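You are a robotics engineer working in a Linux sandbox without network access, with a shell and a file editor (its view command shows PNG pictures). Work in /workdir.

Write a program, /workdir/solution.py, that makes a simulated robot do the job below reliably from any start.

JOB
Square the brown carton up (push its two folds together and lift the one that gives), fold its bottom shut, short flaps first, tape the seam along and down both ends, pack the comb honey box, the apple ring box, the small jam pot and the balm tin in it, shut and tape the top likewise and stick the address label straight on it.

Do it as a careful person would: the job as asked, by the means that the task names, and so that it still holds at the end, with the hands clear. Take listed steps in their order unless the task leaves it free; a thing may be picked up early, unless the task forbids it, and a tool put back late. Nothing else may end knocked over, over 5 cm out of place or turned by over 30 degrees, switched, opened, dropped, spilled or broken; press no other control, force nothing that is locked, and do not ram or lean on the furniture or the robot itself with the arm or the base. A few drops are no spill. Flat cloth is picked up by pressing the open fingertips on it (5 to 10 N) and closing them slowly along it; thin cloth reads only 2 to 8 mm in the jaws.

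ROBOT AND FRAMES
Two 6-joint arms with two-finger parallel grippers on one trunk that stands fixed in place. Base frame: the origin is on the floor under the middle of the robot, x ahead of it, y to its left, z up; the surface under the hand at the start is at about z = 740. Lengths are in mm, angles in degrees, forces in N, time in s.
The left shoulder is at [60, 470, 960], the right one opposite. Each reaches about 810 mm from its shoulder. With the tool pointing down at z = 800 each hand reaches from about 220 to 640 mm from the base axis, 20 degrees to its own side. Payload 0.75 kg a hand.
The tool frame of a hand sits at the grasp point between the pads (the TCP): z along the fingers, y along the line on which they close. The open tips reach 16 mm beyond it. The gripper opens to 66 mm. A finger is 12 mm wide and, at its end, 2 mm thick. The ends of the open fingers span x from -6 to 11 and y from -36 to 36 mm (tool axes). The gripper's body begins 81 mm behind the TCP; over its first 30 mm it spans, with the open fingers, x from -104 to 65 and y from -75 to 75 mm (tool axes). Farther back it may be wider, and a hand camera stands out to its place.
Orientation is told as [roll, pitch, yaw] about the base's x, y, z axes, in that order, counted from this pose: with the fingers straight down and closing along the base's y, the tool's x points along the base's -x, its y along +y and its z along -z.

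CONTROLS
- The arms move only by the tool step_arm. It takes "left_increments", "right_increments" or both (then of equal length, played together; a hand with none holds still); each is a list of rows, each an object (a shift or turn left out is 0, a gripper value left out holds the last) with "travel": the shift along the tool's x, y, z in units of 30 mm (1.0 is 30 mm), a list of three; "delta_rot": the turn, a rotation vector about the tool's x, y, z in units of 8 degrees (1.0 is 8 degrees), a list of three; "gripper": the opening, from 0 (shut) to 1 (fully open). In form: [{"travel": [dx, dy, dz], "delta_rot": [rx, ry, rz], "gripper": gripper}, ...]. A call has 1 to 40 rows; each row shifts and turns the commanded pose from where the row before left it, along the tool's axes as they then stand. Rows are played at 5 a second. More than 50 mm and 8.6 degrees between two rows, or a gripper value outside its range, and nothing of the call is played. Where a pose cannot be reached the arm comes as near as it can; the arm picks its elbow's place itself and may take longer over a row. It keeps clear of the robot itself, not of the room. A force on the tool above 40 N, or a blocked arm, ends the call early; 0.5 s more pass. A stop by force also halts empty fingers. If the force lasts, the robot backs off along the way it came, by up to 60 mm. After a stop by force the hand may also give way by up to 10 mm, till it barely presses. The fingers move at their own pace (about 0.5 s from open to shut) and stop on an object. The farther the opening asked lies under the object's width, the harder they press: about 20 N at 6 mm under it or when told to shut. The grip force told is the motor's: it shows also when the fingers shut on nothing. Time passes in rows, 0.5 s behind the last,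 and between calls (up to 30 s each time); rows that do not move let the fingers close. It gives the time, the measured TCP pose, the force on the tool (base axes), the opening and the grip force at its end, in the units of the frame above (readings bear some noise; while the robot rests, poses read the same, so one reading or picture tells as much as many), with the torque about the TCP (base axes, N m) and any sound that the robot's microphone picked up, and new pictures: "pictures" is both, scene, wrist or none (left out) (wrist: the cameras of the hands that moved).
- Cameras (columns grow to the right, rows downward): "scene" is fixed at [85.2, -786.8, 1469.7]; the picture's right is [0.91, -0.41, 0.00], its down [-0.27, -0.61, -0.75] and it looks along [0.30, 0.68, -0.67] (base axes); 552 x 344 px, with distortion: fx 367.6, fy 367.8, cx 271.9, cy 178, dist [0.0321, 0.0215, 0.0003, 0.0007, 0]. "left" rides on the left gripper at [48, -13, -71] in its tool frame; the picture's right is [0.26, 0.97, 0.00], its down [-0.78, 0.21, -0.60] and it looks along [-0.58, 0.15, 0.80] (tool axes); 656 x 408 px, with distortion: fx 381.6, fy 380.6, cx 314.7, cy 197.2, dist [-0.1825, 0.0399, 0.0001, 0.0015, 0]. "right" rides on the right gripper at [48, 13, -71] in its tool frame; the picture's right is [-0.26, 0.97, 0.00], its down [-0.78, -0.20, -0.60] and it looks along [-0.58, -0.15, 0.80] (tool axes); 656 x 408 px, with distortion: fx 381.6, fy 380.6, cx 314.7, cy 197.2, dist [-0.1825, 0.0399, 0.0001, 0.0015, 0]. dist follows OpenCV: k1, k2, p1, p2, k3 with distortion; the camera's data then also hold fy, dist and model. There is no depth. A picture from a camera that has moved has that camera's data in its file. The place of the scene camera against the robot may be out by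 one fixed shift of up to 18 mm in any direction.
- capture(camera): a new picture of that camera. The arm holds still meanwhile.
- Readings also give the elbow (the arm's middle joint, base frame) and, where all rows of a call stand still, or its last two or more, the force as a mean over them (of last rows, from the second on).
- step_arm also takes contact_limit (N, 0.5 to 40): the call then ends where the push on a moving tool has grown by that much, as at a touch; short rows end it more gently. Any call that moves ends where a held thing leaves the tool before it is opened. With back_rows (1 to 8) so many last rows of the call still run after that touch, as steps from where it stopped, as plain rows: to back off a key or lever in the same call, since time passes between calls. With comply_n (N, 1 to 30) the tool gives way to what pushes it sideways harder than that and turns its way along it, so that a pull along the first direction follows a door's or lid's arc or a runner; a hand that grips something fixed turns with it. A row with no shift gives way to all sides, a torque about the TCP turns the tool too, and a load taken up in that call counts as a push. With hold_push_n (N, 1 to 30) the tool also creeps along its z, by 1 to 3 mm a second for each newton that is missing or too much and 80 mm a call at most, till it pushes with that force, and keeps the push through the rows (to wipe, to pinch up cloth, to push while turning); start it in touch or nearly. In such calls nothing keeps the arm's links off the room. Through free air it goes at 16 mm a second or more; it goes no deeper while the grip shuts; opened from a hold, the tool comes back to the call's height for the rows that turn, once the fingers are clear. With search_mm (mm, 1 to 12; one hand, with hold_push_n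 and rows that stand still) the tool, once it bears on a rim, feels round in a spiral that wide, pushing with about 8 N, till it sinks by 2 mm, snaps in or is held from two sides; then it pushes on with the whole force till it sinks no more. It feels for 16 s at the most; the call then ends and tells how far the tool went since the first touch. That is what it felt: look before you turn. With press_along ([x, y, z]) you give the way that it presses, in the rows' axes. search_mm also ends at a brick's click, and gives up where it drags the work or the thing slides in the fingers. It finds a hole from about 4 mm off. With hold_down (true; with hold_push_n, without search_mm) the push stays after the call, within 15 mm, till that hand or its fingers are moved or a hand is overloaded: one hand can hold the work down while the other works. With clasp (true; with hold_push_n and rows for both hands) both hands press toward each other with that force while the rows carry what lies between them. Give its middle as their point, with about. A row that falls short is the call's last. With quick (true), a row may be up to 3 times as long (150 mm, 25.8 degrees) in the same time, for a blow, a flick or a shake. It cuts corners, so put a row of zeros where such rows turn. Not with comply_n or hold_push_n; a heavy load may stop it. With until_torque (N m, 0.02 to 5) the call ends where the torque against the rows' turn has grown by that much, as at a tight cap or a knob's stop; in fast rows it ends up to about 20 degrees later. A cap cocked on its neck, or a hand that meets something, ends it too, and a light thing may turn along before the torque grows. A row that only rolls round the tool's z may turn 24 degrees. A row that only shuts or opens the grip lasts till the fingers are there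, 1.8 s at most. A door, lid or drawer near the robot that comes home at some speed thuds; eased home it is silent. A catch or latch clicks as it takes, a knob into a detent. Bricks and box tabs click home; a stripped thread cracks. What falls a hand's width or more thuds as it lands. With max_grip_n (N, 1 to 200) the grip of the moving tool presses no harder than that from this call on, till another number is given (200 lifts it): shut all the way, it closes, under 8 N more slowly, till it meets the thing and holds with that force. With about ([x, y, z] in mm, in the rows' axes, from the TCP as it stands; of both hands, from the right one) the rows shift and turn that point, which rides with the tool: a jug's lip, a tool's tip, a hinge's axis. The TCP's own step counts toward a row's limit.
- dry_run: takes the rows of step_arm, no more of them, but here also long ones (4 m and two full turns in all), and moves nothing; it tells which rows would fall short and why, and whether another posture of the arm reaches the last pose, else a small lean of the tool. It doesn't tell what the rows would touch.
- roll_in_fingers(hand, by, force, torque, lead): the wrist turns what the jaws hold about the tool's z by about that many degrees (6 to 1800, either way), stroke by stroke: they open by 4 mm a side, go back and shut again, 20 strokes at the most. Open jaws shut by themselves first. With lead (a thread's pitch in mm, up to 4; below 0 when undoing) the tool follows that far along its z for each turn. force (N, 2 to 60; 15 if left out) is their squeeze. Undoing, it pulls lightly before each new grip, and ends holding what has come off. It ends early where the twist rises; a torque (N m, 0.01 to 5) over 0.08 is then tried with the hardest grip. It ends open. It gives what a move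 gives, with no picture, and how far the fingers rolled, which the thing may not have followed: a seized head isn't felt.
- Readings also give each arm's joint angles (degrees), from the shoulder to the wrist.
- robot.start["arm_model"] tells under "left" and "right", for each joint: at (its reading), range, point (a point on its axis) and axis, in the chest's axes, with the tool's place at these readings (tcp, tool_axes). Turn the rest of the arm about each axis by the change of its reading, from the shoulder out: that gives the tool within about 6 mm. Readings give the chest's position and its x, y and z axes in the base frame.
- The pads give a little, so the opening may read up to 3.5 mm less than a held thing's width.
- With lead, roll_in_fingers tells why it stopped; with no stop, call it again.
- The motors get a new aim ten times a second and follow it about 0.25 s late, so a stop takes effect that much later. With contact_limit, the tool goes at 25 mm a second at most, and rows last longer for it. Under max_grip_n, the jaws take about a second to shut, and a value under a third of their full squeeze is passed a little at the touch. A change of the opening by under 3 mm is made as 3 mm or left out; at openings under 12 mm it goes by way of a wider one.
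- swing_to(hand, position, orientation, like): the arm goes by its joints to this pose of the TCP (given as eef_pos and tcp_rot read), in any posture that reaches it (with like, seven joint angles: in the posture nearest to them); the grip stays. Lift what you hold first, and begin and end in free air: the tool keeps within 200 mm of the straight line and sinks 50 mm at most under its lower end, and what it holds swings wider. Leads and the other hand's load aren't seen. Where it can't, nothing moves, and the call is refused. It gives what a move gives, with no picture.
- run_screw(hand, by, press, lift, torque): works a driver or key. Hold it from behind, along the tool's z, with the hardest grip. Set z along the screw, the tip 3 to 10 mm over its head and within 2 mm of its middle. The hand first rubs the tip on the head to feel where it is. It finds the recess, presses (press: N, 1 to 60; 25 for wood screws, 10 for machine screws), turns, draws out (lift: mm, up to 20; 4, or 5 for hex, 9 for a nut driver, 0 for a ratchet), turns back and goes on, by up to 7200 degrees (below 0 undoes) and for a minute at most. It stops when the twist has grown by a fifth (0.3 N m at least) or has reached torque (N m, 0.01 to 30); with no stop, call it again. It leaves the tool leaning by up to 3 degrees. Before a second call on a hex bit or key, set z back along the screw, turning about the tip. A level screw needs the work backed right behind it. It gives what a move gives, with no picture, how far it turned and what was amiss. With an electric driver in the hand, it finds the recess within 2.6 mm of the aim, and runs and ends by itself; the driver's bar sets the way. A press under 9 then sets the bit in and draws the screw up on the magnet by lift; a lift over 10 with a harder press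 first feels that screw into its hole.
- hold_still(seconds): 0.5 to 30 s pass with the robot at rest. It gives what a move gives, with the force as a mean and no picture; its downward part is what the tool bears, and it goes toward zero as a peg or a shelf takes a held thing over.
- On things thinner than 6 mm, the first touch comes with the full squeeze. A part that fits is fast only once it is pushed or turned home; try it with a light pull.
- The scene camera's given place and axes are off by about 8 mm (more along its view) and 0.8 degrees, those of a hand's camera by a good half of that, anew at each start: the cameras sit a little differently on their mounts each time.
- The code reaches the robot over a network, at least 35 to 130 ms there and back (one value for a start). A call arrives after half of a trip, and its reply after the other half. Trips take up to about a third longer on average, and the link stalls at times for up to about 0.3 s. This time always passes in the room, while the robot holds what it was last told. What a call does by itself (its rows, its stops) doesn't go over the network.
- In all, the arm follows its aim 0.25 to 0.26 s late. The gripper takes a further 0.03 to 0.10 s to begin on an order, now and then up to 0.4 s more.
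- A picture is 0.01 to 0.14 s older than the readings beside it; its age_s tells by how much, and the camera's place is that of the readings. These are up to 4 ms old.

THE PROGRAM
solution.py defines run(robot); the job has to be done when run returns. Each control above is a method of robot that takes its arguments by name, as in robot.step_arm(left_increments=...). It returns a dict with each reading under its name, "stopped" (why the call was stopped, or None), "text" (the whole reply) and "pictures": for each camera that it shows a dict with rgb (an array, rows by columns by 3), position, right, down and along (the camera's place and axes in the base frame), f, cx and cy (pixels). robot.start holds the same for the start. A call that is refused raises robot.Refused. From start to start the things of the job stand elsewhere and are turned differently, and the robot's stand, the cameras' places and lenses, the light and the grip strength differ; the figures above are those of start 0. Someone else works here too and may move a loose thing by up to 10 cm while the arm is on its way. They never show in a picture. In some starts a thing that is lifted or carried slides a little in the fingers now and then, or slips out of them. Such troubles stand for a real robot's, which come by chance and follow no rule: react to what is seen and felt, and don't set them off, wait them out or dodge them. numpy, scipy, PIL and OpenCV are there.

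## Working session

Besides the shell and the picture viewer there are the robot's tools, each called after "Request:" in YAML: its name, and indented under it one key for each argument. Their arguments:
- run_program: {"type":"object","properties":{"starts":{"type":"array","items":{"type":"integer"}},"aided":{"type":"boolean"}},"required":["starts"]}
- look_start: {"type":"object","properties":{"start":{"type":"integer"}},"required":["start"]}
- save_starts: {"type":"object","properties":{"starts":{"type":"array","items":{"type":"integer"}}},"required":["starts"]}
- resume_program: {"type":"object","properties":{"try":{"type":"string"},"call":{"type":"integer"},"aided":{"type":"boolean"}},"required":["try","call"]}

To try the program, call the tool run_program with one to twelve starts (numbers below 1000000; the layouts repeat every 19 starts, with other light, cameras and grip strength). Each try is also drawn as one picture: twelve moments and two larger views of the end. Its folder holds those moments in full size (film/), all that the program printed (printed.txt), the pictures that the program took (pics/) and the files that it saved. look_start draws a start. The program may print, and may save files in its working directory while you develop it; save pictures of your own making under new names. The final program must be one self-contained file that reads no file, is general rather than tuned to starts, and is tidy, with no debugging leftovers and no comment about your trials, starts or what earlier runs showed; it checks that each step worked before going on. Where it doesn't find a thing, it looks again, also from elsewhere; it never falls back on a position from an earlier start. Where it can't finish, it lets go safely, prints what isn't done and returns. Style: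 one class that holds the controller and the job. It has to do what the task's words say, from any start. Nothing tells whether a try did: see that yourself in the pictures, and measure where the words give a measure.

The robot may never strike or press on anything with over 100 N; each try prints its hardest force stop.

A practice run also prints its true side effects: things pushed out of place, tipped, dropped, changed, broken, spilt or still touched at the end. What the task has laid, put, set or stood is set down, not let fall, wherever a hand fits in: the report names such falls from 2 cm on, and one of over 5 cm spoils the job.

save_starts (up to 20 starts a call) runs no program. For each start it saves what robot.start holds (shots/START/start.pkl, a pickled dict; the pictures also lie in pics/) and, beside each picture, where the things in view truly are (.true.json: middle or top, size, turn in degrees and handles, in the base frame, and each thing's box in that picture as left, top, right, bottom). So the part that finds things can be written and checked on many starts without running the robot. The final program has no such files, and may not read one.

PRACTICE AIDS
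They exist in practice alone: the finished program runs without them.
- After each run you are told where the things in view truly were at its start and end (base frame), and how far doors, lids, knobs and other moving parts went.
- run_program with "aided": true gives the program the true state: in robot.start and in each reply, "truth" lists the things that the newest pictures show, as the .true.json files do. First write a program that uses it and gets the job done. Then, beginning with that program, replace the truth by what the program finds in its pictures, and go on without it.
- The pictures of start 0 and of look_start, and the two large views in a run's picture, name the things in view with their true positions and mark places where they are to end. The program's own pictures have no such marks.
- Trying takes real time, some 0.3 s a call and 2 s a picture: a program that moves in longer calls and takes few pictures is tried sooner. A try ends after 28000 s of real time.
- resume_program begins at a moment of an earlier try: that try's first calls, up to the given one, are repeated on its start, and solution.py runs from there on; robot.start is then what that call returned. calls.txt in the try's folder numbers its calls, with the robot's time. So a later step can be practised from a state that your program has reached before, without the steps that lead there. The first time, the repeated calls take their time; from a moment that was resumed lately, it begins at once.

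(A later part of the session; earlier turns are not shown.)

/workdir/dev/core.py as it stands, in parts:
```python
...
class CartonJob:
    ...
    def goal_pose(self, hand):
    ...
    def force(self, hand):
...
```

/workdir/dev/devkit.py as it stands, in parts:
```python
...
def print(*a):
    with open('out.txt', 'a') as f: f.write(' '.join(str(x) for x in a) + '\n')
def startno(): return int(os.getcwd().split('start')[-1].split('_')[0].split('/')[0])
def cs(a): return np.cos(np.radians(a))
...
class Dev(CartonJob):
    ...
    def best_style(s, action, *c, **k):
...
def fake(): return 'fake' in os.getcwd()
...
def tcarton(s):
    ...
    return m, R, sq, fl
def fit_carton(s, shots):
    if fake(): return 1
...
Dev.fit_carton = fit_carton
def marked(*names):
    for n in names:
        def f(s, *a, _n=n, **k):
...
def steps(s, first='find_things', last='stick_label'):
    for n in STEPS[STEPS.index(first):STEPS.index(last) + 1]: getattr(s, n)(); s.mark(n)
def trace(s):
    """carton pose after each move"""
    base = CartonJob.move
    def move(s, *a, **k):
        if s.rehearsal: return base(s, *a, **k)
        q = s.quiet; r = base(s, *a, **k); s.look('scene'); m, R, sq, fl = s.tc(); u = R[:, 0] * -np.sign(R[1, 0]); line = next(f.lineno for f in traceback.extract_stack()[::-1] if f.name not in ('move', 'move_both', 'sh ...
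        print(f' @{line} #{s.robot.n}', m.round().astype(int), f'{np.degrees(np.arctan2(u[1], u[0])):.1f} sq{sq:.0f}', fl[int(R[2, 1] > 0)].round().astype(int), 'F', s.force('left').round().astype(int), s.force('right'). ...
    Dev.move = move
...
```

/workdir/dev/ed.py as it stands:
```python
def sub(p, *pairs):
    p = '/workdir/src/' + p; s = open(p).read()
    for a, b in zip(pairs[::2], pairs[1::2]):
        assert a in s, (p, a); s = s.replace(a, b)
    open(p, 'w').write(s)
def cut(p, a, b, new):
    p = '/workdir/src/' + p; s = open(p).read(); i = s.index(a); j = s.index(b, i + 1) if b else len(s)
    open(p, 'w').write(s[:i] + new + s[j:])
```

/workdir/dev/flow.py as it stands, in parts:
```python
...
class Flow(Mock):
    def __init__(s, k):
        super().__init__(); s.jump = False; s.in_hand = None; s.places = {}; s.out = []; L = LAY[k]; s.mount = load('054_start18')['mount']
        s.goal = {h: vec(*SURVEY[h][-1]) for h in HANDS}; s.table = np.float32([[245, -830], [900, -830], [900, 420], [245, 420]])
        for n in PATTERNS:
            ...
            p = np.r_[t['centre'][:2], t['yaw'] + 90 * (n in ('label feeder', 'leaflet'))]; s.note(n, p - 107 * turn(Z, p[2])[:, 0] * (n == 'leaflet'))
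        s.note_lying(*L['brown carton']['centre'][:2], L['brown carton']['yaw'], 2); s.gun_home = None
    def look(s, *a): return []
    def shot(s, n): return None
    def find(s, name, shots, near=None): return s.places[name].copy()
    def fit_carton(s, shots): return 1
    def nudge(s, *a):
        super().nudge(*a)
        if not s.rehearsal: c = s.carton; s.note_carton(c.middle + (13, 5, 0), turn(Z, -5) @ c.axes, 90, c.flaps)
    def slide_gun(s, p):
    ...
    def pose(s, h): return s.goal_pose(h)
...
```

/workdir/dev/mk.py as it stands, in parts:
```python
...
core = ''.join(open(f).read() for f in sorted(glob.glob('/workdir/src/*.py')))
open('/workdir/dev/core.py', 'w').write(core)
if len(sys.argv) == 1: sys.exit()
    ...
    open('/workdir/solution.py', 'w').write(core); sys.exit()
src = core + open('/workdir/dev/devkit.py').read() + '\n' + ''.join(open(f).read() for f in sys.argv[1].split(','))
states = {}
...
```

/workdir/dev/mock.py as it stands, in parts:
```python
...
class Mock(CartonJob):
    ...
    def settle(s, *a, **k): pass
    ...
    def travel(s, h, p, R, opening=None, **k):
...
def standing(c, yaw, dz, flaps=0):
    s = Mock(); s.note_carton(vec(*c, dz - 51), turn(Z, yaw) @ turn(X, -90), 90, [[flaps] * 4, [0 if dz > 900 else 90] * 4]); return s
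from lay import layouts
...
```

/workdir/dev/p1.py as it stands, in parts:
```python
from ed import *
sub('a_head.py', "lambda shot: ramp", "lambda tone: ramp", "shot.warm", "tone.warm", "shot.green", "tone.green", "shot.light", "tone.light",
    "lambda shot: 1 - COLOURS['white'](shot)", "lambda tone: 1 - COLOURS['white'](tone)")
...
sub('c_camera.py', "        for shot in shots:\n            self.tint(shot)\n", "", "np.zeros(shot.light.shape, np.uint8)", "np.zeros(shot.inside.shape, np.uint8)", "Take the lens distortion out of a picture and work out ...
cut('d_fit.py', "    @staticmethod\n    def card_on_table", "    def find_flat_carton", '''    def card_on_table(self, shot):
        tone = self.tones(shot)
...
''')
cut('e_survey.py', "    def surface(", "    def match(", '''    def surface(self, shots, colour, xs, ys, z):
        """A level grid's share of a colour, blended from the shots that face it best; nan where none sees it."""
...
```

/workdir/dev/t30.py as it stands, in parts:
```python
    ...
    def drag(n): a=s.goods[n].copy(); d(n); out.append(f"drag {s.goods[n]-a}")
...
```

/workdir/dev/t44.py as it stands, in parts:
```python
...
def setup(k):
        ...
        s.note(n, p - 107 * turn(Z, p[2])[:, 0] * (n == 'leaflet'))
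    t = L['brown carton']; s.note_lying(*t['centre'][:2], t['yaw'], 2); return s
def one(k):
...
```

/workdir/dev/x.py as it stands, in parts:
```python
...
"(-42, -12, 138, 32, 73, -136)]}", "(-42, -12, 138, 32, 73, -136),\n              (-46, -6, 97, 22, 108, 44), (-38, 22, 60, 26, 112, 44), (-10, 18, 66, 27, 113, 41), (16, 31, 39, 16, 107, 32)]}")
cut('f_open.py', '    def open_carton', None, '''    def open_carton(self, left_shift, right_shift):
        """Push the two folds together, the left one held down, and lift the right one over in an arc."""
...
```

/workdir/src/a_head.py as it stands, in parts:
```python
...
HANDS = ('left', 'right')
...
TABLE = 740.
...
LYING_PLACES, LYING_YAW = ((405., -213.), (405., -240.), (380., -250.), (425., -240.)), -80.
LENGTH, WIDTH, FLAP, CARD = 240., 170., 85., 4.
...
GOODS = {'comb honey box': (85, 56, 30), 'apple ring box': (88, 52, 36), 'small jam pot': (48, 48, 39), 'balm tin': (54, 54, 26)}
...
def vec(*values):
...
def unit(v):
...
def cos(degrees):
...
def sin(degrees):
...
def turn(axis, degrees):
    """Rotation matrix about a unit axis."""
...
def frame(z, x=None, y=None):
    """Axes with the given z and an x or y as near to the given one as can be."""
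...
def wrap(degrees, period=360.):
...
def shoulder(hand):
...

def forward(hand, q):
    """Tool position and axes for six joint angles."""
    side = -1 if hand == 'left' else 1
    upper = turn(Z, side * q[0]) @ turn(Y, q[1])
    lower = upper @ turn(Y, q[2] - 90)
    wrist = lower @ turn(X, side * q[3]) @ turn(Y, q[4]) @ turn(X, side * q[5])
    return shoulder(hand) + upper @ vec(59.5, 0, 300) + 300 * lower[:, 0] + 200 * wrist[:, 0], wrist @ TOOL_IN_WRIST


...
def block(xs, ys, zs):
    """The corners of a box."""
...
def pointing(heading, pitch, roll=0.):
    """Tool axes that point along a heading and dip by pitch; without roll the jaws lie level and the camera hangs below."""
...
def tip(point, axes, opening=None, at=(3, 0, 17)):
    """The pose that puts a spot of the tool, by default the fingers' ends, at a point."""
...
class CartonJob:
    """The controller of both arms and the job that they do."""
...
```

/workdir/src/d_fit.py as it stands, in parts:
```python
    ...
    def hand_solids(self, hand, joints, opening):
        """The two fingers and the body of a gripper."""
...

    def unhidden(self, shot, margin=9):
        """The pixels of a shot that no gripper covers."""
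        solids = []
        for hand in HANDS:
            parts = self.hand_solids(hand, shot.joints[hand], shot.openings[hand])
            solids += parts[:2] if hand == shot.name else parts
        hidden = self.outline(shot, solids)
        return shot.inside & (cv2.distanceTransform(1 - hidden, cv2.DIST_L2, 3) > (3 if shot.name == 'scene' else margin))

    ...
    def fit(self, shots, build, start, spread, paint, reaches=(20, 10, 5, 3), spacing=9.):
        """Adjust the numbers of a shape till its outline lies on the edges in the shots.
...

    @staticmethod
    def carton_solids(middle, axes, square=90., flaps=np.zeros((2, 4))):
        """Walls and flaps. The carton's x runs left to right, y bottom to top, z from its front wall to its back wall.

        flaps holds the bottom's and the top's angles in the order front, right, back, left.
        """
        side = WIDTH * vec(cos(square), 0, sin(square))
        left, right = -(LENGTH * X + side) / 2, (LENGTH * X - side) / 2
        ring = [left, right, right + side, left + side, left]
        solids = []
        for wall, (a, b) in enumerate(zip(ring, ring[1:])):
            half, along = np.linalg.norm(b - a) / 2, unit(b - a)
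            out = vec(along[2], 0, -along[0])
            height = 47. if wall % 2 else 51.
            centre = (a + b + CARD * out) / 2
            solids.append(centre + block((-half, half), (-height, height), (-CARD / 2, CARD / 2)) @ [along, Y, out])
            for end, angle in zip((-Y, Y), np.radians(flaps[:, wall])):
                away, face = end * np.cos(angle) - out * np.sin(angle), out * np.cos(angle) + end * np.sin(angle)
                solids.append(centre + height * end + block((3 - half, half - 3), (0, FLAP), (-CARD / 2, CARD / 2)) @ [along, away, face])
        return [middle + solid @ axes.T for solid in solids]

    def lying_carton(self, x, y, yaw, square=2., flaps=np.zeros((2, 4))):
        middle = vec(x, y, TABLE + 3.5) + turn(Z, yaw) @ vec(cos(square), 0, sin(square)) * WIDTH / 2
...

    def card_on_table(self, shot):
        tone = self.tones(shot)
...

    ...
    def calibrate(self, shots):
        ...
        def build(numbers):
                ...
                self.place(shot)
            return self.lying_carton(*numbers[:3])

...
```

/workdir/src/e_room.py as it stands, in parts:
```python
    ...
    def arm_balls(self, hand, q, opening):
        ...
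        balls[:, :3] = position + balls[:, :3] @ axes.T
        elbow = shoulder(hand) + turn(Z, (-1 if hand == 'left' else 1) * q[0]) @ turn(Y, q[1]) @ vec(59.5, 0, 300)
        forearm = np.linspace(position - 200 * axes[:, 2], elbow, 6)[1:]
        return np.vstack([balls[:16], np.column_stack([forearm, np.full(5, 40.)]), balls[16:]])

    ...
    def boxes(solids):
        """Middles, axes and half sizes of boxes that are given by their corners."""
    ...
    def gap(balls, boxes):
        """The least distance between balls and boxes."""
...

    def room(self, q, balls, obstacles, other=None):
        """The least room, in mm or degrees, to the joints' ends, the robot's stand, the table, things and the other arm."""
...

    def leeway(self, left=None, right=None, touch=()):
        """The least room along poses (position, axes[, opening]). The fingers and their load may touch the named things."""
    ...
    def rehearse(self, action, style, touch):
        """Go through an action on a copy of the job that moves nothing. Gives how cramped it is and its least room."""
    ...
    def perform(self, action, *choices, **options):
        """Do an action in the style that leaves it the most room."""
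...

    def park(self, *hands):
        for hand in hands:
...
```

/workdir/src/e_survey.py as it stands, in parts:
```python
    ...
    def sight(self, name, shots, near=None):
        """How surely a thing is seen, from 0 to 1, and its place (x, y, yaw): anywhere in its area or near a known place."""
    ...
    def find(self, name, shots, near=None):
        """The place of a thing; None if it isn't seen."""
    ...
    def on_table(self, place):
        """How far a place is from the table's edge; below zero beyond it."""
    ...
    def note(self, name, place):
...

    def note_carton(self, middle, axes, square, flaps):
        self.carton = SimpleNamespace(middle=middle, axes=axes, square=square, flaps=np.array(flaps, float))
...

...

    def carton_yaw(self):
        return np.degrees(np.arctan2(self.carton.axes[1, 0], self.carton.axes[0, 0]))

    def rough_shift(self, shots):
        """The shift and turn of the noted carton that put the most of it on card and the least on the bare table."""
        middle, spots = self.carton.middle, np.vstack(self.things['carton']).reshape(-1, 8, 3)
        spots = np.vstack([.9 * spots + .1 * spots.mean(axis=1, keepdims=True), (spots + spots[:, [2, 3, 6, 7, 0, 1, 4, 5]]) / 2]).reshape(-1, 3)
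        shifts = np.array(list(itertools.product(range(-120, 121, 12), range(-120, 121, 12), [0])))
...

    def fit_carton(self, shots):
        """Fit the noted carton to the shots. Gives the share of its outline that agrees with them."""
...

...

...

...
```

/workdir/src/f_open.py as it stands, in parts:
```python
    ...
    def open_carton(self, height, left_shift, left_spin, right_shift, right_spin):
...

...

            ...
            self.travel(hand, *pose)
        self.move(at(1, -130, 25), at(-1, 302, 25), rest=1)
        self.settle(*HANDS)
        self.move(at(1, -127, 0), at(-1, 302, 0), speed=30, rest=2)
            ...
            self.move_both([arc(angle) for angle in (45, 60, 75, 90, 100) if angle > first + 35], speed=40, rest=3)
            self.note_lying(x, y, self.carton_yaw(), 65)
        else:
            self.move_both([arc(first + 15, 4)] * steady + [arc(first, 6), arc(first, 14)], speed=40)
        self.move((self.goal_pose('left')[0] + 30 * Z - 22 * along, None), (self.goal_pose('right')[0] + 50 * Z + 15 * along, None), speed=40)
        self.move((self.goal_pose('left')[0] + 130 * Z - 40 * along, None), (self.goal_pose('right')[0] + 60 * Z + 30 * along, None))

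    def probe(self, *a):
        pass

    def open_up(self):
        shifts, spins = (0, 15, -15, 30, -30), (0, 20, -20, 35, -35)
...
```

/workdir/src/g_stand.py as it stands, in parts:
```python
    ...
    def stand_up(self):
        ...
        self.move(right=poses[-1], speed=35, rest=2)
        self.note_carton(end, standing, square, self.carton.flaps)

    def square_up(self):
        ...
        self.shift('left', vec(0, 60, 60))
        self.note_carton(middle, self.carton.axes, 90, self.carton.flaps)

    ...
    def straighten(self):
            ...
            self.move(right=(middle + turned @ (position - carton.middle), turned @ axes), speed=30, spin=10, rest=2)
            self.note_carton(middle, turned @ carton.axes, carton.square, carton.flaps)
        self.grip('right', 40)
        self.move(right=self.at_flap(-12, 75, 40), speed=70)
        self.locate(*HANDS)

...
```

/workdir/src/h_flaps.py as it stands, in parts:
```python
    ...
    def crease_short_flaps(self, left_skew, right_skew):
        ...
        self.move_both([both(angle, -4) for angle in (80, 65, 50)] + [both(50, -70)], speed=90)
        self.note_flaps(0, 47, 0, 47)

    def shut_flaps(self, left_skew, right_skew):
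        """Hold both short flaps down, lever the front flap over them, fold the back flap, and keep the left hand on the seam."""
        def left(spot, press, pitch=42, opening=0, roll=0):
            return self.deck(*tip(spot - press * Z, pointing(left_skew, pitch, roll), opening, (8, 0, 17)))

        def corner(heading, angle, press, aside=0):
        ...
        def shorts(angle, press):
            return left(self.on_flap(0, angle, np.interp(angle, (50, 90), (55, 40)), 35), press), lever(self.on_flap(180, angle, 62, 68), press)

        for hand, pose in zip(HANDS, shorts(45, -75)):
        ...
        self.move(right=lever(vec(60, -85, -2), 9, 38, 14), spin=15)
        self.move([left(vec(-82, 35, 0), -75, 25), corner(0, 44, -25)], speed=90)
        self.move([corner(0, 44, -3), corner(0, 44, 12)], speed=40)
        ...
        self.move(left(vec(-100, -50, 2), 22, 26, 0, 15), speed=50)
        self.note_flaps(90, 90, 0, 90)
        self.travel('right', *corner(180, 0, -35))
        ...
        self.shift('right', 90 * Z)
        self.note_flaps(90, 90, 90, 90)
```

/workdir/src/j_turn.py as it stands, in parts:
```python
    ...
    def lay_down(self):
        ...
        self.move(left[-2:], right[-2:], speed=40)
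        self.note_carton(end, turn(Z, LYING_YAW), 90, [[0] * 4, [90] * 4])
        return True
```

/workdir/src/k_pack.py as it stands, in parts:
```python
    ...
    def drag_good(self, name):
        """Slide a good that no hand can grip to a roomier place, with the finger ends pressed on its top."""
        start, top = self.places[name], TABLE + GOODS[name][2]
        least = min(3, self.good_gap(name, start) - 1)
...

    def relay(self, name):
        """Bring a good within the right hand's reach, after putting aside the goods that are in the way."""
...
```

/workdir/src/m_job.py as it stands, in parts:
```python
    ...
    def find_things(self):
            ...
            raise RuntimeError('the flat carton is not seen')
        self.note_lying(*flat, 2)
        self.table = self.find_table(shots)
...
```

```bash
cd /workdir/dev; cat > p2.py <<'E'
from ed import *
# ---- arms in the occlusion mask
sub('d_fit.py', '''            parts = self.hand_solids(hand, shot.joints[hand], shot.openings[hand])
            solids += parts[:2] if hand == shot.name else parts
''', '''            parts = self.hand_solids(hand, shot.joints[hand], shot.openings[hand])
            solids += parts[:2] if hand == shot.name else parts + self.link_solids(hand, shot.joints[hand])
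''', '''    def unhidden(''', '''    def link_solids(self, hand, joints):
        """The upper arm and the forearm."""
        q = joints + self.offset[hand]
        position, axes = forward(hand, q)
        ends = shoulder(hand), elbow(hand, q), position - 200 * axes[:, 2]
        return [a + block((-34, 34), (-34, 34), (-30, np.linalg.norm(b - a) + 30)) @ frame(b - a, x=vec(1, .1, .01)).T for a, b in zip(ends, ends[1:])]

    def unhidden(''', "The pixels of a shot that no gripper covers.", "The pixels of a shot that no arm covers.")
sub('e_room.py', '''        elbow = shoulder(hand) + turn(Z, (-1 if hand == 'left' else 1) * q[0]) @ turn(Y, q[1]) @ vec(59.5, 0, 300)
''', '', "axes[:, 2], elbow, 6)", "axes[:, 2], elbow(hand, q), 6)", '''    def room(self''', '''    def clearance(self, name):
        """How far a thing is from the others."""
        own, others = self.things[name], [solid for other, solids in self.things.items() if other != name for solid in solids]
        return min(self.gap(np.pad(np.vstack(a), ((0, 0), (0, 1))), self.boxes(b)) for a, b in ((own, others), (others, own)))

    def room(self''')
sub('a_head.py', "def forward(hand, q):", '''def elbow(hand, q):
    return shoulder(hand) + turn(Z, q[0] * (-1 if hand == 'left' else 1)) @ turn(Y, q[1]) @ vec(59.5, 0, 300)


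def forward(hand, q):''', "return shoulder(hand) + upper @ vec(59.5, 0, 300) + 300", "return elbow(hand, q) + 300",
'''    upper = turn(Z, side * q[0]) @ turn(Y, q[1])
    lower = upper @ turn(Y, q[2] - 90)
''', '''    lower = turn(Z, side * q[0]) @ turn(Y, q[1] + q[2] - 90)
''')
# ---- locate with several guesses
cut('e_survey.py', "    def note_carton(", "    def carton_yaw", '''    @staticmethod
    def shape(middle, axes, square, flaps):
        return SimpleNamespace(middle=middle, axes=axes, square=square, flaps=np.array(flaps, float))

    def lying(self, x, y, yaw, square):
        """The open carton lying on its front wall, whose middle is at x and y."""
        middle = vec(x, y, TABLE + 3.5) + turn(Z, yaw) @ vec(cos(square), 0, sin(square)) * WIDTH / 2
        return self.shape(middle, turn(Z, yaw), square, np.zeros((2, 4)))

    def changed(self, **changes):
        return self.shape(**{**vars(self.carton), **changes})

    def with_flaps(self, front, right, back, left):
        return self.changed(flaps=[(front, right, back, left), self.carton.flaps[1]])

    def note_carton(self, carton):
        self.carton = carton
        self.things['carton'] = self.carton_solids(**vars(carton))

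''')
cut('e_survey.py', "    def fit_carton(", None, '''    def fit_carton(self, shots, guess):
        """Fit a guess of the carton to the shots: how many spots of its outline agree, how many are in view, and the carton."""
        def shape(numbers):
            height = TABLE + 3.5 + WIDTH / 2 * sin(numbers[3]) if guess.axes[2, 2] > .5 else guess.middle[2]
            return self.shape(vec(*numbers[:2], height), turn(Z, numbers[2]) @ guess.axes, numbers[3], numbers[4:].reshape(2, 4))

        shut = guess.flaps > 85
        start = np.r_[guess.middle[:2], 0, guess.square, guess.flaps.ravel()]
        spread = np.r_[30, 30, 10, .5 if shut.any() or guess.square < 5 else 12, np.where(shut, .5, [[14], [5]]).ravel()]
        numbers, agree, in_view = max((self.fit(shots, lambda numbers: self.carton_solids(**vars(shape(numbers))), start + np.pad(shift, (0, 9)),
                                                spread, self.card_on_anything, (28, 18, 10, 5, 3))
                                       for shift in (np.zeros(3), self.rough_shift(shots, guess))), key=lambda result: result[1])
        return agree, in_view, shape(np.r_[numbers[:4], np.where(shut.ravel(), 90, np.minimum(numbers[4:], 84))])

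    def locate(self, *hands, or_else=()):
        """Look at the carton with all cameras, those of these hands taken to a good view, and note how it is: as expected, or else."""
        shots = []
        for elevation, enough in ((52, .5), (72, .36)):
            for hand in hands:
                shots += self.view(hand, self.carton.middle + 20 * Z, 105 if hand == 'left' else -105, elevation, 430)
            shots += self.look('scene', *(hand for hand in HANDS if hand not in hands))
            agree, in_view, carton = max((self.fit_carton(shots, guess) for guess in (self.carton, *or_else)), key=lambda fit: fit[0])
            if agree > enough * max(in_view, 100):
                self.note_carton(carton)
                return shots
        raise RuntimeError('the carton is not as it should be')
''')
sub('e_survey.py', '''    def rough_shift(self, shots):
        """The shift and turn of the noted carton that put the most of it on card and the least on the bare table."""
        middle, spots = self.carton.middle, np.vstack(self.things['carton']).reshape(-1, 8, 3)
''', '''    def rough_shift(self, shots, carton):
        """The shift and turn of a carton that put the most of it on card and the least on the bare table."""
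        middle, spots = carton.middle, np.array(self.carton_solids(**vars(carton)))
''')
cut('d_fit.py', "    def lying_carton(", "    def card_on_table", "")
sub('d_fit.py', "return self.lying_carton(*numbers[:3])", "return self.carton_solids(**vars(self.lying(*numbers[:3], 2)))", "def carton_solids(middle, axes, square=90., flaps=np.zeros((2, 4))):", "def carton_solids(middle, axes, square, flaps):")
sub('m_job.py', "self.note_lying(*flat, 2)", "self.note_carton(self.lying(*flat, 2))")
sub('j_turn.py', "self.note_carton(end, turn(Z, LYING_YAW), 90, [[0] * 4, [90] * 4])", "self.note_carton(self.shape(end, turn(Z, LYING_YAW), 90, [[0] * 4, [90] * 4]))")
sub('h_flaps.py', "self.note_flaps(0, 47, 0, 47)", "self.note_carton(self.with_flaps(0, 47, 0, 47))", "self.note_flaps(90, 90, 0, 90)", "self.note_carton(self.with_flaps(90, 90, 0, 90))", "self.note_flaps(90, 90, 90, 90)", "self.note_carton(self.with_flaps(90, 90, 90, 90))")
sub('g_stand.py', "self.note_carton(end, standing, square, self.carton.flaps)", "self.note_carton(self.changed(middle=end, axes=standing))",
 "self.note_carton(middle, self.carton.axes, 90, self.carton.flaps)", "self.note_carton(self.changed(middle=middle, square=90))",
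 "self.note_carton(middle, turned @ carton.axes, carton.square, carton.flaps)", "self.note_carton(self.changed(middle=middle, axes=turned @ carton.axes))",
 "        self.move(right=self.at_flap(-12, 75, 40), speed=70)\n", "        axes = self.goal_pose('right')[1]\n        self.shift('right', 70 * unit(Z - axes[:, 2]), speed=70)\n")
# ---- dragging
cut('k_pack.py', "        start, top = self.places[name]", "    def relay(", '''        start = self.places[name]
        least = min(3, self.good_gap(name, start) - 1)
        ends = [start + turn(Z, heading) @ X * far for heading in range(0, 360, 30) for far in (35, 60, 90)]
        ends = [end for end in ends if end[0] > min(start[0], 290) and all(self.good_gap(name, place) > least for place in np.linspace(start, end, 6))]
        end = max(ends, key=lambda end: self.rated_grasps(name, end)[0][0] - np.linalg.norm(end - start) / 40, default=start)
        if ends and self.drag(name, vec(*start[:2], TABLE + GOODS[name][2]), end - start):
            self.note(name, end)

''')
sub('e_room.py', "    def park(self", '''    def drag(self, name, spot, shift):
        """Slide a thing over the table with the finger ends pressed on a spot of its top. False if no hand has room to."""
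        def way(swing, tilt):
            axes = turn(Z, swing) @ frame(-Z, x=X) @ turn(Y, tilt)
            return [tip(spot + share * shift + up * Z, axes, 16) for share, up in ((0, 70), (0, 12), (0, -5), (1, -5), (1, 70))]

        own = self.things.pop(name)
        room, hand, poses = max(((min(15, self.leeway(**{hand: way(swing, tilt)})) - abs(tilt) / 3, hand, way(swing, tilt)) for hand in HANDS[::-1]
                                 for swing in range(0, 360, 20) for tilt in (0, 9, -9)), key=lambda option: option[0])
        self.things[name] = own
        if room > 0:
            self.park(HANDS[hand == 'left'])
            self.travel(hand, *poses[0])
            self.move(**{hand: poses[1]}, rest=1)
            self.settle(hand)
            self.move(**{hand: poses[2:4]}, speed=35, rest=1)
            self.move(**{hand: poses[4]})
        return room > 0

    def park(self''')
# ---- opening
sub('f_open.py', "            self.note_lying(x, y, self.carton_yaw(), 65)\n", "", '''        self.move(at(1, -130, 25), at(-1, 302, 25), rest=1)
''', '''        if not self.rehearsal and self.carton_moved():
            return
        self.move(at(1, -130, 25), at(-1, 302, 25), rest=1)
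''', '''30 * along, None))
''', '''30 * along, None))
        if not self.rehearsal:
            shapes = [self.lying(x, y, self.carton_yaw(), square) for square in (65, 30, 2)]
            self.note_carton(shapes[0])
            self.locate(*HANDS, or_else=shapes[1:])
''')
cut('f_open.py', "    def open_up(", None, '''    def make_room_to_open(self):
        """Slide the flat carton to where both hands get at its folds well."""
        old, least = self.carton, min(8, self.clearance('carton') - 1)

        def rating(shift):
            for share in (.3, .65, 1):
                self.note_carton(self.shape(old.middle + share * shift, old.axes, old.square, old.flaps))
                if self.clearance('carton') < least or self.on_table(self.carton.middle) < 70:
                    return -np.inf
            room = max(self.rehearse(self.open_carton, (0, *style, 0, 0), ['carton'])[1] for style in ((0, 0), (-30, 20), (30, 180)))
            return min(room, 14) - np.linalg.norm(shift) / 30

        shift = max((vec(x, y, 0) for x in range(-120, 121, 30) for y in range(-120, 121, 30)), key=rating)
        self.note_carton(old)
        if shift.any() and self.drag('carton', old.middle - 10 * old.axes[:, 0] + 7.5 * Z, shift):
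            self.note_carton(self.changed(middle=old.middle + shift))
            self.locate(*HANDS)

    def open_up(self):
        shifts, spins = (0, 15, -15, 30, -30), (0, 20, -20, 35, -35)
        styles = shifts, spins + (180, 200, 160), shifts, spins
        for height in (0, -1.5, 0, 1.5, -3, 3):
            if self.carton.square < 10 and self.best_style(self.open_carton, [0], *styles)[0] < 8:
                self.make_room_to_open()
            self.perform(self.open_carton, [height], *styles)
            if self.carton.square > 48:
                return
        raise RuntimeError('the carton does not open')
''')
open('/workdir/src/e_survey.py', 'a').write('''
    def carton_moved(self):
        """Look at the carton just before touching it. True if it isn't where the hands were going."""
        old = self.carton
        agree, in_view, new = self.fit_carton(self.look('scene', *HANDS), old)
        if agree > .4 * in_view and np.abs(np.array(self.carton_solids(**vars(new))) - self.things['carton'])[::3].max() < 8:
            return False
        self.locate(*HANDS)
        return True
''')
# ---- flaps
sub('h_flaps.py', '''        def left(spot, press, pitch=42, opening=0, roll=0):
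            return self.deck(*tip(spot - press * Z, pointing(left_skew, pitch, roll), opening, (8, 0, 17)))
''', '''        def left(spot, press, pitch, opening=0, roll=0, skew=left_skew):
            return self.deck(*tip(spot - press * Z, pointing(skew, pitch, roll), opening, (8, 0, 17)))
''', '''            return left(self.on_flap(0, angle, np.interp(angle, (50, 90), (55, 40)), 35), press), lever(self.on_flap(180, angle, 62, 68), press)
''', '''            return (left(self.on_flap(0, angle, np.interp(angle, (50, 90), (48, 31)), 30), press, 31, skew=max(left_skew, -12)),
                    lever(self.on_flap(180, angle, 62, 68), press))
''', "left(vec(-82, 35, 0), -75, 25)", "left(vec(-88, 30, 0), -75, 25, skew=max(left_skew, -12))")
E
python3 p2.py; python3 mk.py; python3 - <<'E'
p='/workdir/dev/devkit.py'; s=open(p).read()
i=s.index("def fit_carton(s, shots):"); j=s.index("def marked(")
s=s[:i]+'''def fit_carton(s, shots, guess):
    if fake(): return 999, 999, guess
    r = CartonJob.fit_carton(s, shots, guess); s.fits = getattr(s, 'fits', []) + [r[:2]]; return r
def locate(s, *a, **k):
    s.fits = []; old = s.carton
    try: shots = CartonJob.locate(s, *a, **k); o = ''
    except RuntimeError as e:
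        if not getattr(s, 'crutch', 0) or 'should be' not in str(e): print(s.fits); raise
        shots = []; o = 'LOST'
    c = s.carton; o += f'  #{s.robot.n} carton {c.middle[:2].round().astype(int)} y{s.carton_yaw():.0f} sq{c.square:.0f} ' + ' '.join(f'{a}/{b}' for a, b in s.fits)
    if 'brown carton' in s.T and not fake():
        m, R, sq, fl = tcarton(s); e = np.r_[c.middle - m, wrap(s.carton_yaw() - np.degrees(np.arctan2(R[1, 0], R[0, 0]))), c.square - sq]
        if np.abs(e).max() > 3.5: o += f' err{e.round().astype(int)}'
        if np.abs(fl - c.flaps).max() > 8 or ((fl > 8) & (fl < 86)).any(): o += f' {c.flaps[0].round().astype(int)} true{fl.round().astype(int).ravel()}'
        if getattr(s, 'crutch', 0) and (np.abs(e).max() > 9 or 'LOST' in o): s.note_carton(s.shape(m, R, sq, np.where(fl > 85, 90, fl))); o += ' CRUTCH'
    print(' '.join(o.split()).replace('[ ', '[')); return shots
Dev.fit_carton = fit_carton; Dev.locate = locate
'''+s[j:]
s=s.replace("""def trace(s):
    \"\"\"carton pose after each move\"\"\"
""","""def trace(s, *names):
    \"\"\"carton pose after each move\"\"\"
""").replace("        if s.rehearsal: return base(s, *a, **k)\n", "        if s.rehearsal or names and not any(f.name in names for f in traceback.extract_stack()): return base(s, *a, **k)\n")
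s=s.replace("""fl[int(R[2, 1] > 0)].round().astype(int), 'F', s.force('left').round().astype(int), s.force('right').round().astype(int)); return r""", """fl[int(R[2, 1] > 0)].round().astype(int), *[h[0] + str((s.pose(h)[0] - s.goal_pose(h)[0]).round().astype(int)) + f'{np.linalg.norm(s.force(h)):.0f}N' for h in HANDS]); return r""")
s=s.replace("""    with open('out.txt', 'a') as f: f.write(' '.join(str(x) for x in a) + '\\n')""", """    with open('out.txt', 'a') as f: f.write(re.sub(r'(?<=\\S) +', ' ', ' '.join(str(x) for x in a)).replace('[ ', '[').replace('. ', ' ').replace('.]', ']') + '\\n')""")
s=s.replace("""print(f' @{line} #{s.robot.n}'""", """print(f' #{s.robot.n}'""")
open(p,'w').write(s)
for p in ('mock.py', 'flow.py', 't44.py'):
    p='/workdir/dev/'+p; s=open(p).read()
    s=s.replace("s.note_carton(vec(*c, dz - 51), turn(Z, yaw) @ turn(X, -90), 90, [[flaps] * 4, [0 if dz > 900 else 90] * 4])", "s.note_carton(s.shape(vec(*c, dz - 51), turn(Z, yaw) @ turn(X, -90), 90, [[flaps] * 4, [0 if dz > 900 else 90] * 4]))")
    s=s.replace("s.note_lying(*L['brown carton']['centre'][:2], L['brown carton']['yaw'], 2)", "s.note_carton(s.lying(*L['brown carton']['centre'][:2], L['brown carton']['yaw'], 2))").replace("s.note_lying(*t['centre'][:2], t['yaw'], 2)", "s.note_carton(s.lying(*t['centre'][:2], t['yaw'], 2))")
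    s=s.replace("def find(s, name, shots, near=None): return s.places[name].copy()", "def sight(s, name, shots, near=None): return 1, s.places[name].copy()\n    def drag(s, n, p, d): s.out.append(f'drag:{n}{d.round()}'); return super().drag(n, p, d)").replace("def fit_carton(s, shots): return 1", "def fit_carton(s, shots, guess): return 999, 999, guess").replace("s.note_carton(c.middle + (13, 5, 0), turn(Z, -5) @ c.axes, 90, c.flaps)", "s.note_carton(s.shape(c.middle + (13, 5, 0), turn(Z, -5) @ c.axes, 90, c.flaps))")
    s=s.replace("[[245, -830], [900, -830], [900, 420], [245, 420]]", "[[215, -830], [900, -830], [900, 420], [215, 420]]")
    open(p,'w').write(s)
E
N=2 python3 flow.py 2>&1 | cut -c1-200
```

```text
0:  8s
1: slide[ 480 -610   15] drag:carton[ 0. 30.  0.] [square_carton: rq3=-2@straighten] 11s
2: slide[ 380 -610   15] 7s
3:  6s
4: slide[ 430 -610   15] 6s
5:  6s
6:  6s
7: slide[ 480 -610   15] drag:carton[-90.   0.   0.] 8s
8: slide[ 480 -610   15] open_carton=-2 open_carton=-2 9s
9:  6s
10: slide[ 380 -610   15] drag:carton[-120.  -30.    0.] 9s
11: slide[ 380 -610   15] 6s
12: slide[ 380 -610   15] 5s
13: slide[ 380 -610   15] 5s
14: slide[ 380 -635   15] [square_carton: rq3=-1@straighten] 7s
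15: open_carton=-1 drag:carton[-60. -30.   0.] 8s
16: open_carton=1 drag:carton[60. 30.  0.] 9s
17: drag:carton[ 0. 30.  0.] [square_carton: rq3=-2@straighten] 8s
18: drag:carton[-30.   0.   0.] 8s
```

```bash
cd /workdir/dev; python3 - <<'E'
from ed import *
sub('f_open.py', "shifts, spins = (0, 15, -15, 30, -30), (0, 20, -20, 35, -35)\n        styles = shifts, spins + (180, 200, 160), shifts, spins\n", "styles = ((0, 15, -15, 30, -30), (0, 20, -20, 35, -35, 180, 200, 160)) * 2\n")
E
cat > e32.py <<'E'
def probe(s, *a):
    if not s.rehearsal: print('  felt, span, span', np.array(a).round(), 'F', s.force('left').round(), s.force('right').round())
Dev.probe = probe
def exp(s):
    s.show = ''; s.quiet = True; s.crutch = True; marked('lay_gun_ready', 'open_up', 'crease_short_flaps', 'shut_flaps', 'take_gun', 'start_tape', 'lay_down', 'take_label'); steps(s); s.park(*HANDS)
E
python3 mk.py; N=1 python3 flow.py 8 1 16 2>&1 | cut -c1-200; python3 mk.py e32.py
```

```text
8: slide[ 480 -610   15] open_carton=-2 open_carton=-2 6s
1: slide[ 480 -610   15] drag:carton[ 0. 30.  0.] [square_carton: rq3=-2@straighten] 7s
16: open_carton=1 drag:carton[60. 30.  0.] 7s
```

Request:
run_program:
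  starts: [11,16,7,8]
  aided: true

```text
start 11: the program ran to its end; ended at 335 s after 114 calls; force stops 0; side effects: parcel back bottom is still touched; parcel front bottom is still touched; picture: runs/058_start11/film.png
truly, at the start (base frame, mm): brown carton middle [331.0, -119.0, 742.0], turned -93.0 degrees; comb honey box middle [267.0, 84.0, 755.0], turned -123.0 degrees; brown carton inside top [287.0, -116.0, 828.0], turned -93.0 degrees; apple ring box middle [427.0, 95.0, 758.0], turned -17.0 degrees; small jam pot middle [333.0, 320.0, 759.0], turned 168.0 degrees; balm tin middle [305.0, 187.0, 753.0], turned 92.0 degrees; address label middle [467.0, 247.0, 815.0], turned -83.0 degrees; brown carton left wall middle [333.0, -84.0, 749.0], turned to 2.0 degrees (shut 90.0, open 0.0); brown carton left top flap middle [423.0, -89.0, 749.0], turned to 0.0 degrees (shut 90.0, open 0.0); brown carton left bottom flap middle [243.0, -79.0, 749.0], turned to 0.0 degrees (shut 90.0, open 0.0); brown carton front top flap middle [425.0, -124.0, 742.0], turned to 0.0 degrees (shut 90.0, open 0.0); brown carton front bottom flap middle [238.0, -114.0, 742.0], turned to 0.0 degrees (shut 90.0, open 0.0); brown carton back wall middle [322.0, -288.0, 752.0], turned to 178.0 degrees (shut 90.0, open 0.0); brown carton back top flap middle [416.0, -294.0, 752.0], turned to 0.0 degrees (shut 90.0, open 0.0); brown carton back bottom flap middle [229.0, -283.0, 752.0], turned to 0.0 degrees (shut 90.0, open 0.0); label feeder middle [493.0, 250.0, 777.0], turned -83.0 degrees
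truly, at the end (base frame, mm): brown carton middle [292.0, -227.0, 876.0], turned -69.0 degrees; comb honey box middle [267.0, 84.0, 755.0], turned -123.0 degrees; brown carton inside top [373.0, -196.0, 921.0], turned -69.0 degrees; apple ring box middle [427.0, 95.0, 758.0], turned -17.0 degrees; small jam pot middle [333.0, 320.0, 759.0], turned 168.0 degrees; balm tin middle [305.0, 187.0, 753.0], turned 92.0 degrees; address label middle [467.0, 247.0, 815.0], turned -83.0 degrees; brown carton left bottom flap middle [346.0, -123.0, 923.0], turned to 90.0 degrees (shut 90.0, open 0.0); brown carton left wall middle [331.0, -83.0, 876.0], turned to 89.6 degrees (shut 90.0, open 0.0); brown carton back bottom flap middle [415.0, -182.0, 927.0], turned to 90.3 degrees (shut 90.0, open 0.0); brown carton front bottom flap middle [333.0, -212.0, 927.0], turned to 90.3 degrees (shut 90.0, open 0.0); brown carton left top flap middle [331.0, -83.0, 787.0], turned to -0.1 degrees (shut 90.0, open 0.0); brown carton front top flap middle [292.0, -227.0, 783.0], turned to 0.2 degrees (shut 90.0, open 0.0); red tape gun middle [384.0, -610.0, 769.0], turned 16.0 degrees; leaflet middle [668.0, -169.0, 873.0], turned -91.0 degrees; label feeder middle [493.0, 250.0, 777.0], turned -83.0 degrees
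truly, parts that move: brown carton left wall turns from 90 (shut) to 0 (open) degrees: 2 at the start, 2 to 135 on the way, 89.6 at the end; brown carton left top flap turns from 90 (shut) to 0 (open) degrees: 0 at the start, -0.1 to 0 on the way, -0.1 at the end; brown carton left bottom flap turns from 90 (shut) to 0 (open) degrees: 0 at the start, 0 to 94.4 on the way, 90 at the end; brown carton front top flap turns from 90 (shut) to 0 (open) degrees: 0 at the start, -3 to 3.5 on the way, 0.2 at the end; brown carton front bottom flap turns from 90 (shut) to 0 (open) degrees: 0 at the start, -1.5 to 90.3 on the way, 90.3 at the end; brown carton back wall turns from 90 (shut) to 0 (open) degrees: 178 at the start, 45 to 178 on the way, 90.4 at the end; brown carton back top flap turns from 90 (shut) to 0 (open) degrees: 0 at the start, -0.5 to 2.4 on the way, 2.4 at the end; brown carton back bottom flap turns from 90 (shut) to 0 (open) degrees: 0 at the start, -2.2 to 90.3 on the way, 90.3 at the end

start 16: the program ran to its end; ended at 374 s after 130 calls; force stops 0; side effects: none; picture: runs/058_start16/film.png
truly, at the start (base frame, mm): brown carton middle [313.0, -171.0, 742.0], turned -65.0 degrees; comb honey box middle [233.0, 55.0, 755.0], turned -85.0 degrees; brown carton inside top [272.0, -190.0, 828.0], turned -65.0 degrees; apple ring box middle [361.0, 55.0, 758.0], turned -58.0 degrees; small jam pot middle [253.0, 255.0, 759.0], turned -74.0 degrees; balm tin middle [235.0, 157.0, 753.0], turned 151.0 degrees; address label middle [525.0, 159.0, 815.0], turned -89.0 degrees; brown carton back wall middle [385.0, -324.0, 752.0], turned to 178.0 degrees (shut 90.0, open 0.0); label feeder middle [551.0, 160.0, 777.0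], turned -89.0 degrees; brown carton back top flap middle [470.0, -284.0, 752.0], turned to 0.0 degrees (shut 90.0, open 0.0); brown carton back bottom flap middle [300.0, -364.0, 752.0], turned to 0.0 degrees (shut 90.0, open 0.0); brown carton left wall middle [298.0, -139.0, 749.0], turned to 2.0 degrees (shut 90.0, open 0.0); brown carton left top flap middle [379.0, -101.0, 749.0], turned to 0.0 degrees (shut 90.0, open 0.0); brown carton front top flap middle [398.0, -131.0, 742.0], turned to 0.0 degrees (shut 90.0, open 0.0); brown carton left bottom flap middle [216.0, -177.0, 749.0], turned to 0.0 degrees (shut 90.0, open 0.0); leaflet middle [658.0, -254.0, 873.0], turned -92.0 degrees
truly, at the end (base frame, mm): brown carton middle [312.0, -159.0, 742.0], turned -66.0 degrees; comb honey box middle [233.0, 55.0, 755.0], turned -85.0 degrees; brown carton inside top [271.0, -177.0, 828.0], turned -66.0 degrees; apple ring box middle [361.0, 55.0, 758.0], turned -58.0 degrees; small jam pot middle [253.0, 255.0, 759.0], turned -74.0 degrees; balm tin middle [235.0, 157.0, 753.0], turned 151.0 degrees; address label middle [525.0, 159.0, 815.0], turned -89.0 degrees; brown carton back bottom flap middle [296.0, -352.0, 752.0], turned to 0.0 degrees (shut 90.0, open 0.0); brown carton back wall middle [382.0, -313.0, 752.0], turned to 178.0 degrees (shut 90.0, open 0.0); brown carton left wall middle [297.0, -127.0, 749.0], turned to 2.0 degrees (shut 90.0, open 0.0); brown carton left top flap middle [379.0, -90.0, 749.0], turned to 0.0 degrees (shut 90.0, open 0.0); brown carton left bottom flap middle [215.0, -164.0, 748.0], turned to 0.3 degrees (shut 90.0, open 0.0); brown carton front top flap middle [397.0, -120.0, 742.0], turned to 0.3 degrees (shut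 90.0, open 0.0); brown carton front bottom flap middle [226.0, -197.0, 742.0], turned to 0.0 degrees (shut 90.0, open 0.0); brown carton back top flap middle [467.0, -275.0, 753.0], turned to -1.2 degrees (shut 90.0, open 0.0)
truly, parts that move: brown carton back wall turns from 90 (shut) to 0 (open) degrees: 178 at the start, 163.1 to 178 on the way, 178 at the end; brown carton back top flap turns from 90 (shut) to 0 (open) degrees: 0 at the start, -1.2 to 0 on the way, -1.2 at the end; brown carton back bottom flap turns from 90 (shut) to 0 (open) degrees: 0 at the start, 0 to 0 on the way, 0 at the end; brown carton left wall turns from 90 (shut) to 0 (open) degrees: 2 at the start, 2 to 16.9 on the way, 2 at the end; brown carton left top flap turns from 90 (shut) to 0 (open) degrees: 0 at the start, 0 to 0 on the way, 0 at the end; brown carton front top flap turns from 90 (shut) to 0 (open) degrees: 0 at the start, 0 to 0.3 on the way, 0.3 at the end; brown carton left bottom flap turns from 90 (shut) to 0 (open) degrees: 0 at the start, 0 to 1.6 on the way, 0.3 at the end; brown carton front bottom flap turns from 90 (shut) to 0 (open) degrees: 0 at the start, -0.5 to 0.1 on the way, 0 at the end

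start 7: the program ran to its end; ended at 219 s after 67 calls; force stops 0; side effects: none; picture: runs/058_start7/film.png
truly, at the start (base frame, mm): brown carton middle [470.0, -139.0, 742.0], turned -98.0 degrees; comb honey box middle [339.0, 100.0, 755.0], turned -120.0 degrees; brown carton inside top [425.0, -133.0, 828.0], turned -98.0 degrees; apple ring box middle [471.0, 123.0, 758.0], turned 76.0 degrees; small jam pot middle [416.0, 277.0, 759.0], turned 4.0 degrees; balm tin middle [597.0, 286.0, 753.0], turned -86.0 degrees; address label middle [659.0, 148.0, 815.0], turned -121.0 degrees; brown carton front bottom flap middle [377.0, -127.0, 742.0], turned to 0.0 degrees (shut 90.0, open 0.0); brown carton left bottom flap middle [385.0, -92.0, 749.0], turned to 0.0 degrees (shut 90.0, open 0.0); brown carton back bottom flap middle [354.0, -295.0, 752.0], turned to 0.0 degrees (shut 90.0, open 0.0); brown carton left wall middle [474.0, -104.0, 749.0], turned to 2.0 degrees (shut 90.0, open 0.0); brown carton back wall middle [447.0, -308.0, 752.0], turned to 178.0 degrees (shut 90.0, open 0.0); brown carton left top flap middle [563.0, -116.0, 749.0], turned to 0.0 degrees (shut 90.0, open 0.0); brown carton front top flap middle [563.0, -152.0, 742.0], turned to 0.0 degrees (shut 90.0, open 0.0); brown carton back top flap middle [540.0, -320.0, 752.0], turned to 0.0 degrees (shut 90.0, open 0.0); label feeder middle [681.0, 134.0, 777.0], turned -121.0 degrees
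truly, at the end (base frame, mm): brown carton middle [297.0, -239.0, 876.0], turned -66.0 degrees; comb honey box middle [339.0, 100.0, 755.0], turned -120.0 degrees; brown carton inside top [377.0, -204.0, 921.0], turned -66.0 degrees; apple ring box middle [471.0, 123.0, 758.0], turned 76.0 degrees; small jam pot middle [416.0, 277.0, 759.0], turned 4.0 degrees; balm tin middle [597.0, 286.0, 753.0], turned -86.0 degrees; address label middle [659.0, 148.0, 815.0], turned -121.0 degrees; brown carton back bottom flap middle [455.0, -167.0, 970.0], turned to 0.5 degrees (shut 90.0, open 0.0); brown carton left bottom flap middle [328.0, -92.0, 966.0], turned to 0.6 degrees (shut 90.0, open 0.0); brown carton back wall middle [456.0, -167.0, 876.0], turned to 89.5 degrees (shut 90.0, open 0.0); brown carton left wall middle [328.0, -91.0, 876.0], turned to 90.5 degrees (shut 90.0, open 0.0); brown carton front bottom flap middle [297.0, -239.0, 970.0], turned to 0.1 degrees (shut 90.0, open 0.0); brown carton right bottom flap middle [425.0, -314.0, 966.0], turned to 0.0 degrees (shut 90.0, open 0.0); brown carton back top flap middle [456.0, -167.0, 783.0], turned to 0.2 degrees (shut 90.0, open 0.0); brown carton right wall middle [426.0, -314.0, 876.0], turned to 90.5 degrees (shut 90.0, open 0.0); brown carton left top flap middle [328.0, -91.0, 787.0], turned to -0.0 degrees (shut 90.0, open 0.0)
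truly, parts that move: brown carton front bottom flap turns from 90 (shut) to 0 (open) degrees: 0 at the start, 0 to 0.1 on the way, 0.1 at the end; brown carton left bottom flap turns from 90 (shut) to 0 (open) degrees: 0 at the start, 0 to 0.6 on the way, 0.6 at the end; brown carton back bottom flap turns from 90 (shut) to 0 (open) degrees: 0 at the start, -4 to 1.2 on the way, 0.5 at the end; brown carton left wall turns from 90 (shut) to 0 (open) degrees: 2 at the start, 2 to 135 on the way, 90.5 at the end; brown carton back wall turns from 90 (shut) to 0 (open) degrees: 178 at the start, 45 to 178 on the way, 89.5 at the end; brown carton left top flap turns from 90 (shut) to 0 (open) degrees: 0 at the start, 0 to 0 on the way, -0 at the end; brown carton front top flap turns from 90 (shut) to 0 (open) degrees: 0 at the start, 0 to 0.9 on the way, 0.7 at the end; brown carton back top flap turns from 90 (shut) to 0 (open) degrees: 0 at the start, 0 to 0.2 on the way, 0.2 at the end

start 8: the program ran to its end; ended at 615 s after 213 calls; force stops 0; side effects: parcel back bottom is still touched; parcel front bottom is still touched; picture: runs/058_start8/film.png
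truly, at the start (base frame, mm): brown carton middle [375.0, -170.0, 742.0], turned -70.0 degrees; comb honey box middle [359.0, 90.0, 755.0], turned -89.0 degrees; brown carton inside top [333.0, -185.0, 828.0], turned -70.0 degrees; apple ring box middle [442.0, 56.0, 758.0], turned -71.0 degrees; small jam pot middle [336.0, 205.0, 759.0], turned 107.0 degrees; balm tin middle [434.0, 209.0, 753.0], turned 89.0 degrees; address label middle [570.0, 88.0, 815.0], turned -68.0 degrees; brown carton left bottom flap middle [278.0, -167.0, 749.0], turned to 0.0 degrees (shut 90.0, open 0.0); brown carton left wall middle [363.0, -137.0, 749.0], turned to 2.0 degrees (shut 90.0, open 0.0); brown carton front bottom flap middle [287.0, -201.0, 742.0], turned to 0.0 degrees (shut 90.0, open 0.0); brown carton left top flap middle [448.0, -106.0, 749.0], turned to 0.0 degrees (shut 90.0, open 0.0); brown carton front top flap middle [463.0, -138.0, 742.0], turned to 0.0 degrees (shut 90.0, open 0.0); label feeder middle [594.0, 98.0, 777.0], turned -68.0 degrees; brown carton back bottom flap middle [343.0, -361.0, 752.0], turned to 0.0 degrees (shut 90.0, open 0.0); brown carton back wall middle [432.0, -330.0, 752.0], turned to 178.0 degrees (shut 90.0, open 0.0); brown carton back top flap middle [520.0, -298.0, 752.0], turned to 0.0 degrees (shut 90.0, open 0.0)
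truly, at the end (base frame, mm): brown carton middle [294.0, -224.0, 876.0], turned -73.0 degrees; comb honey box middle [359.0, 90.0, 755.0], turned -89.0 degrees; brown carton inside top [377.0, -198.0, 921.0], turned -73.0 degrees; apple ring box middle [442.0, 56.0, 758.0], turned -71.0 degrees; small jam pot middle [336.0, 205.0, 759.0], turned 107.0 degrees; address label middle [570.0, 88.0, 815.0], turned -68.0 degrees; brown carton left bottom flap middle [353.0, -125.0, 923.0], turned to 90.0 degrees (shut 90.0, open 0.0); brown carton left wall middle [341.0, -83.0, 876.0], turned to 89.0 degrees (shut 90.0, open 0.0); brown carton back bottom flap middle [419.0, -188.0, 927.0], turned to 90.2 degrees (shut 90.0, open 0.0); brown carton front bottom flap middle [335.0, -211.0, 927.0], turned to 90.3 degrees (shut 90.0, open 0.0); brown carton left top flap middle [341.0, -83.0, 787.0], turned to -0.0 degrees (shut 90.0, open 0.0); brown carton front top flap middle [294.0, -224.0, 783.0], turned to 0.0 degrees (shut 90.0, open 0.0); red tape gun middle [493.0, -608.0, 769.0], turned 16.0 degrees; label feeder middle [594.0, 98.0, 777.0], turned -68.0 degrees
truly, parts that move: brown carton left bottom flap turns from 90 (shut) to 0 (open) degrees: 0 at the start, 0 to 97.9 on the way, 90 at the end; brown carton left wall turns from 90 (shut) to 0 (open) degrees: 2 at the start, 2 to 129.6 on the way, 89 at the end; brown carton front bottom flap turns from 90 (shut) to 0 (open) degrees: 0 at the start, -1.5 to 90.3 on the way, 90.3 at the end; brown carton left top flap turns from 90 (shut) to 0 (open) degrees: 0 at the start, 0 to 0 on the way, -0 at the end; brown carton front top flap turns from 90 (shut) to 0 (open) degrees: 0 at the start, -2.2 to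 2.4 on the way, 0 at the end; brown carton back bottom flap turns from 90 (shut) to 0 (open) degrees: 0 at the start, -2.3 to 90.3 on the way, 90.2 at the end; brown carton back wall turns from 90 (shut) to 0 (open) degrees: 178 at the start, 50.4 to 178 on the way, 91 at the end; brown carton back top flap turns from 90 (shut) to 0 (open) degrees: 0 at the start, -0.1 to 1.8 on the way, 1.8 at the end
```

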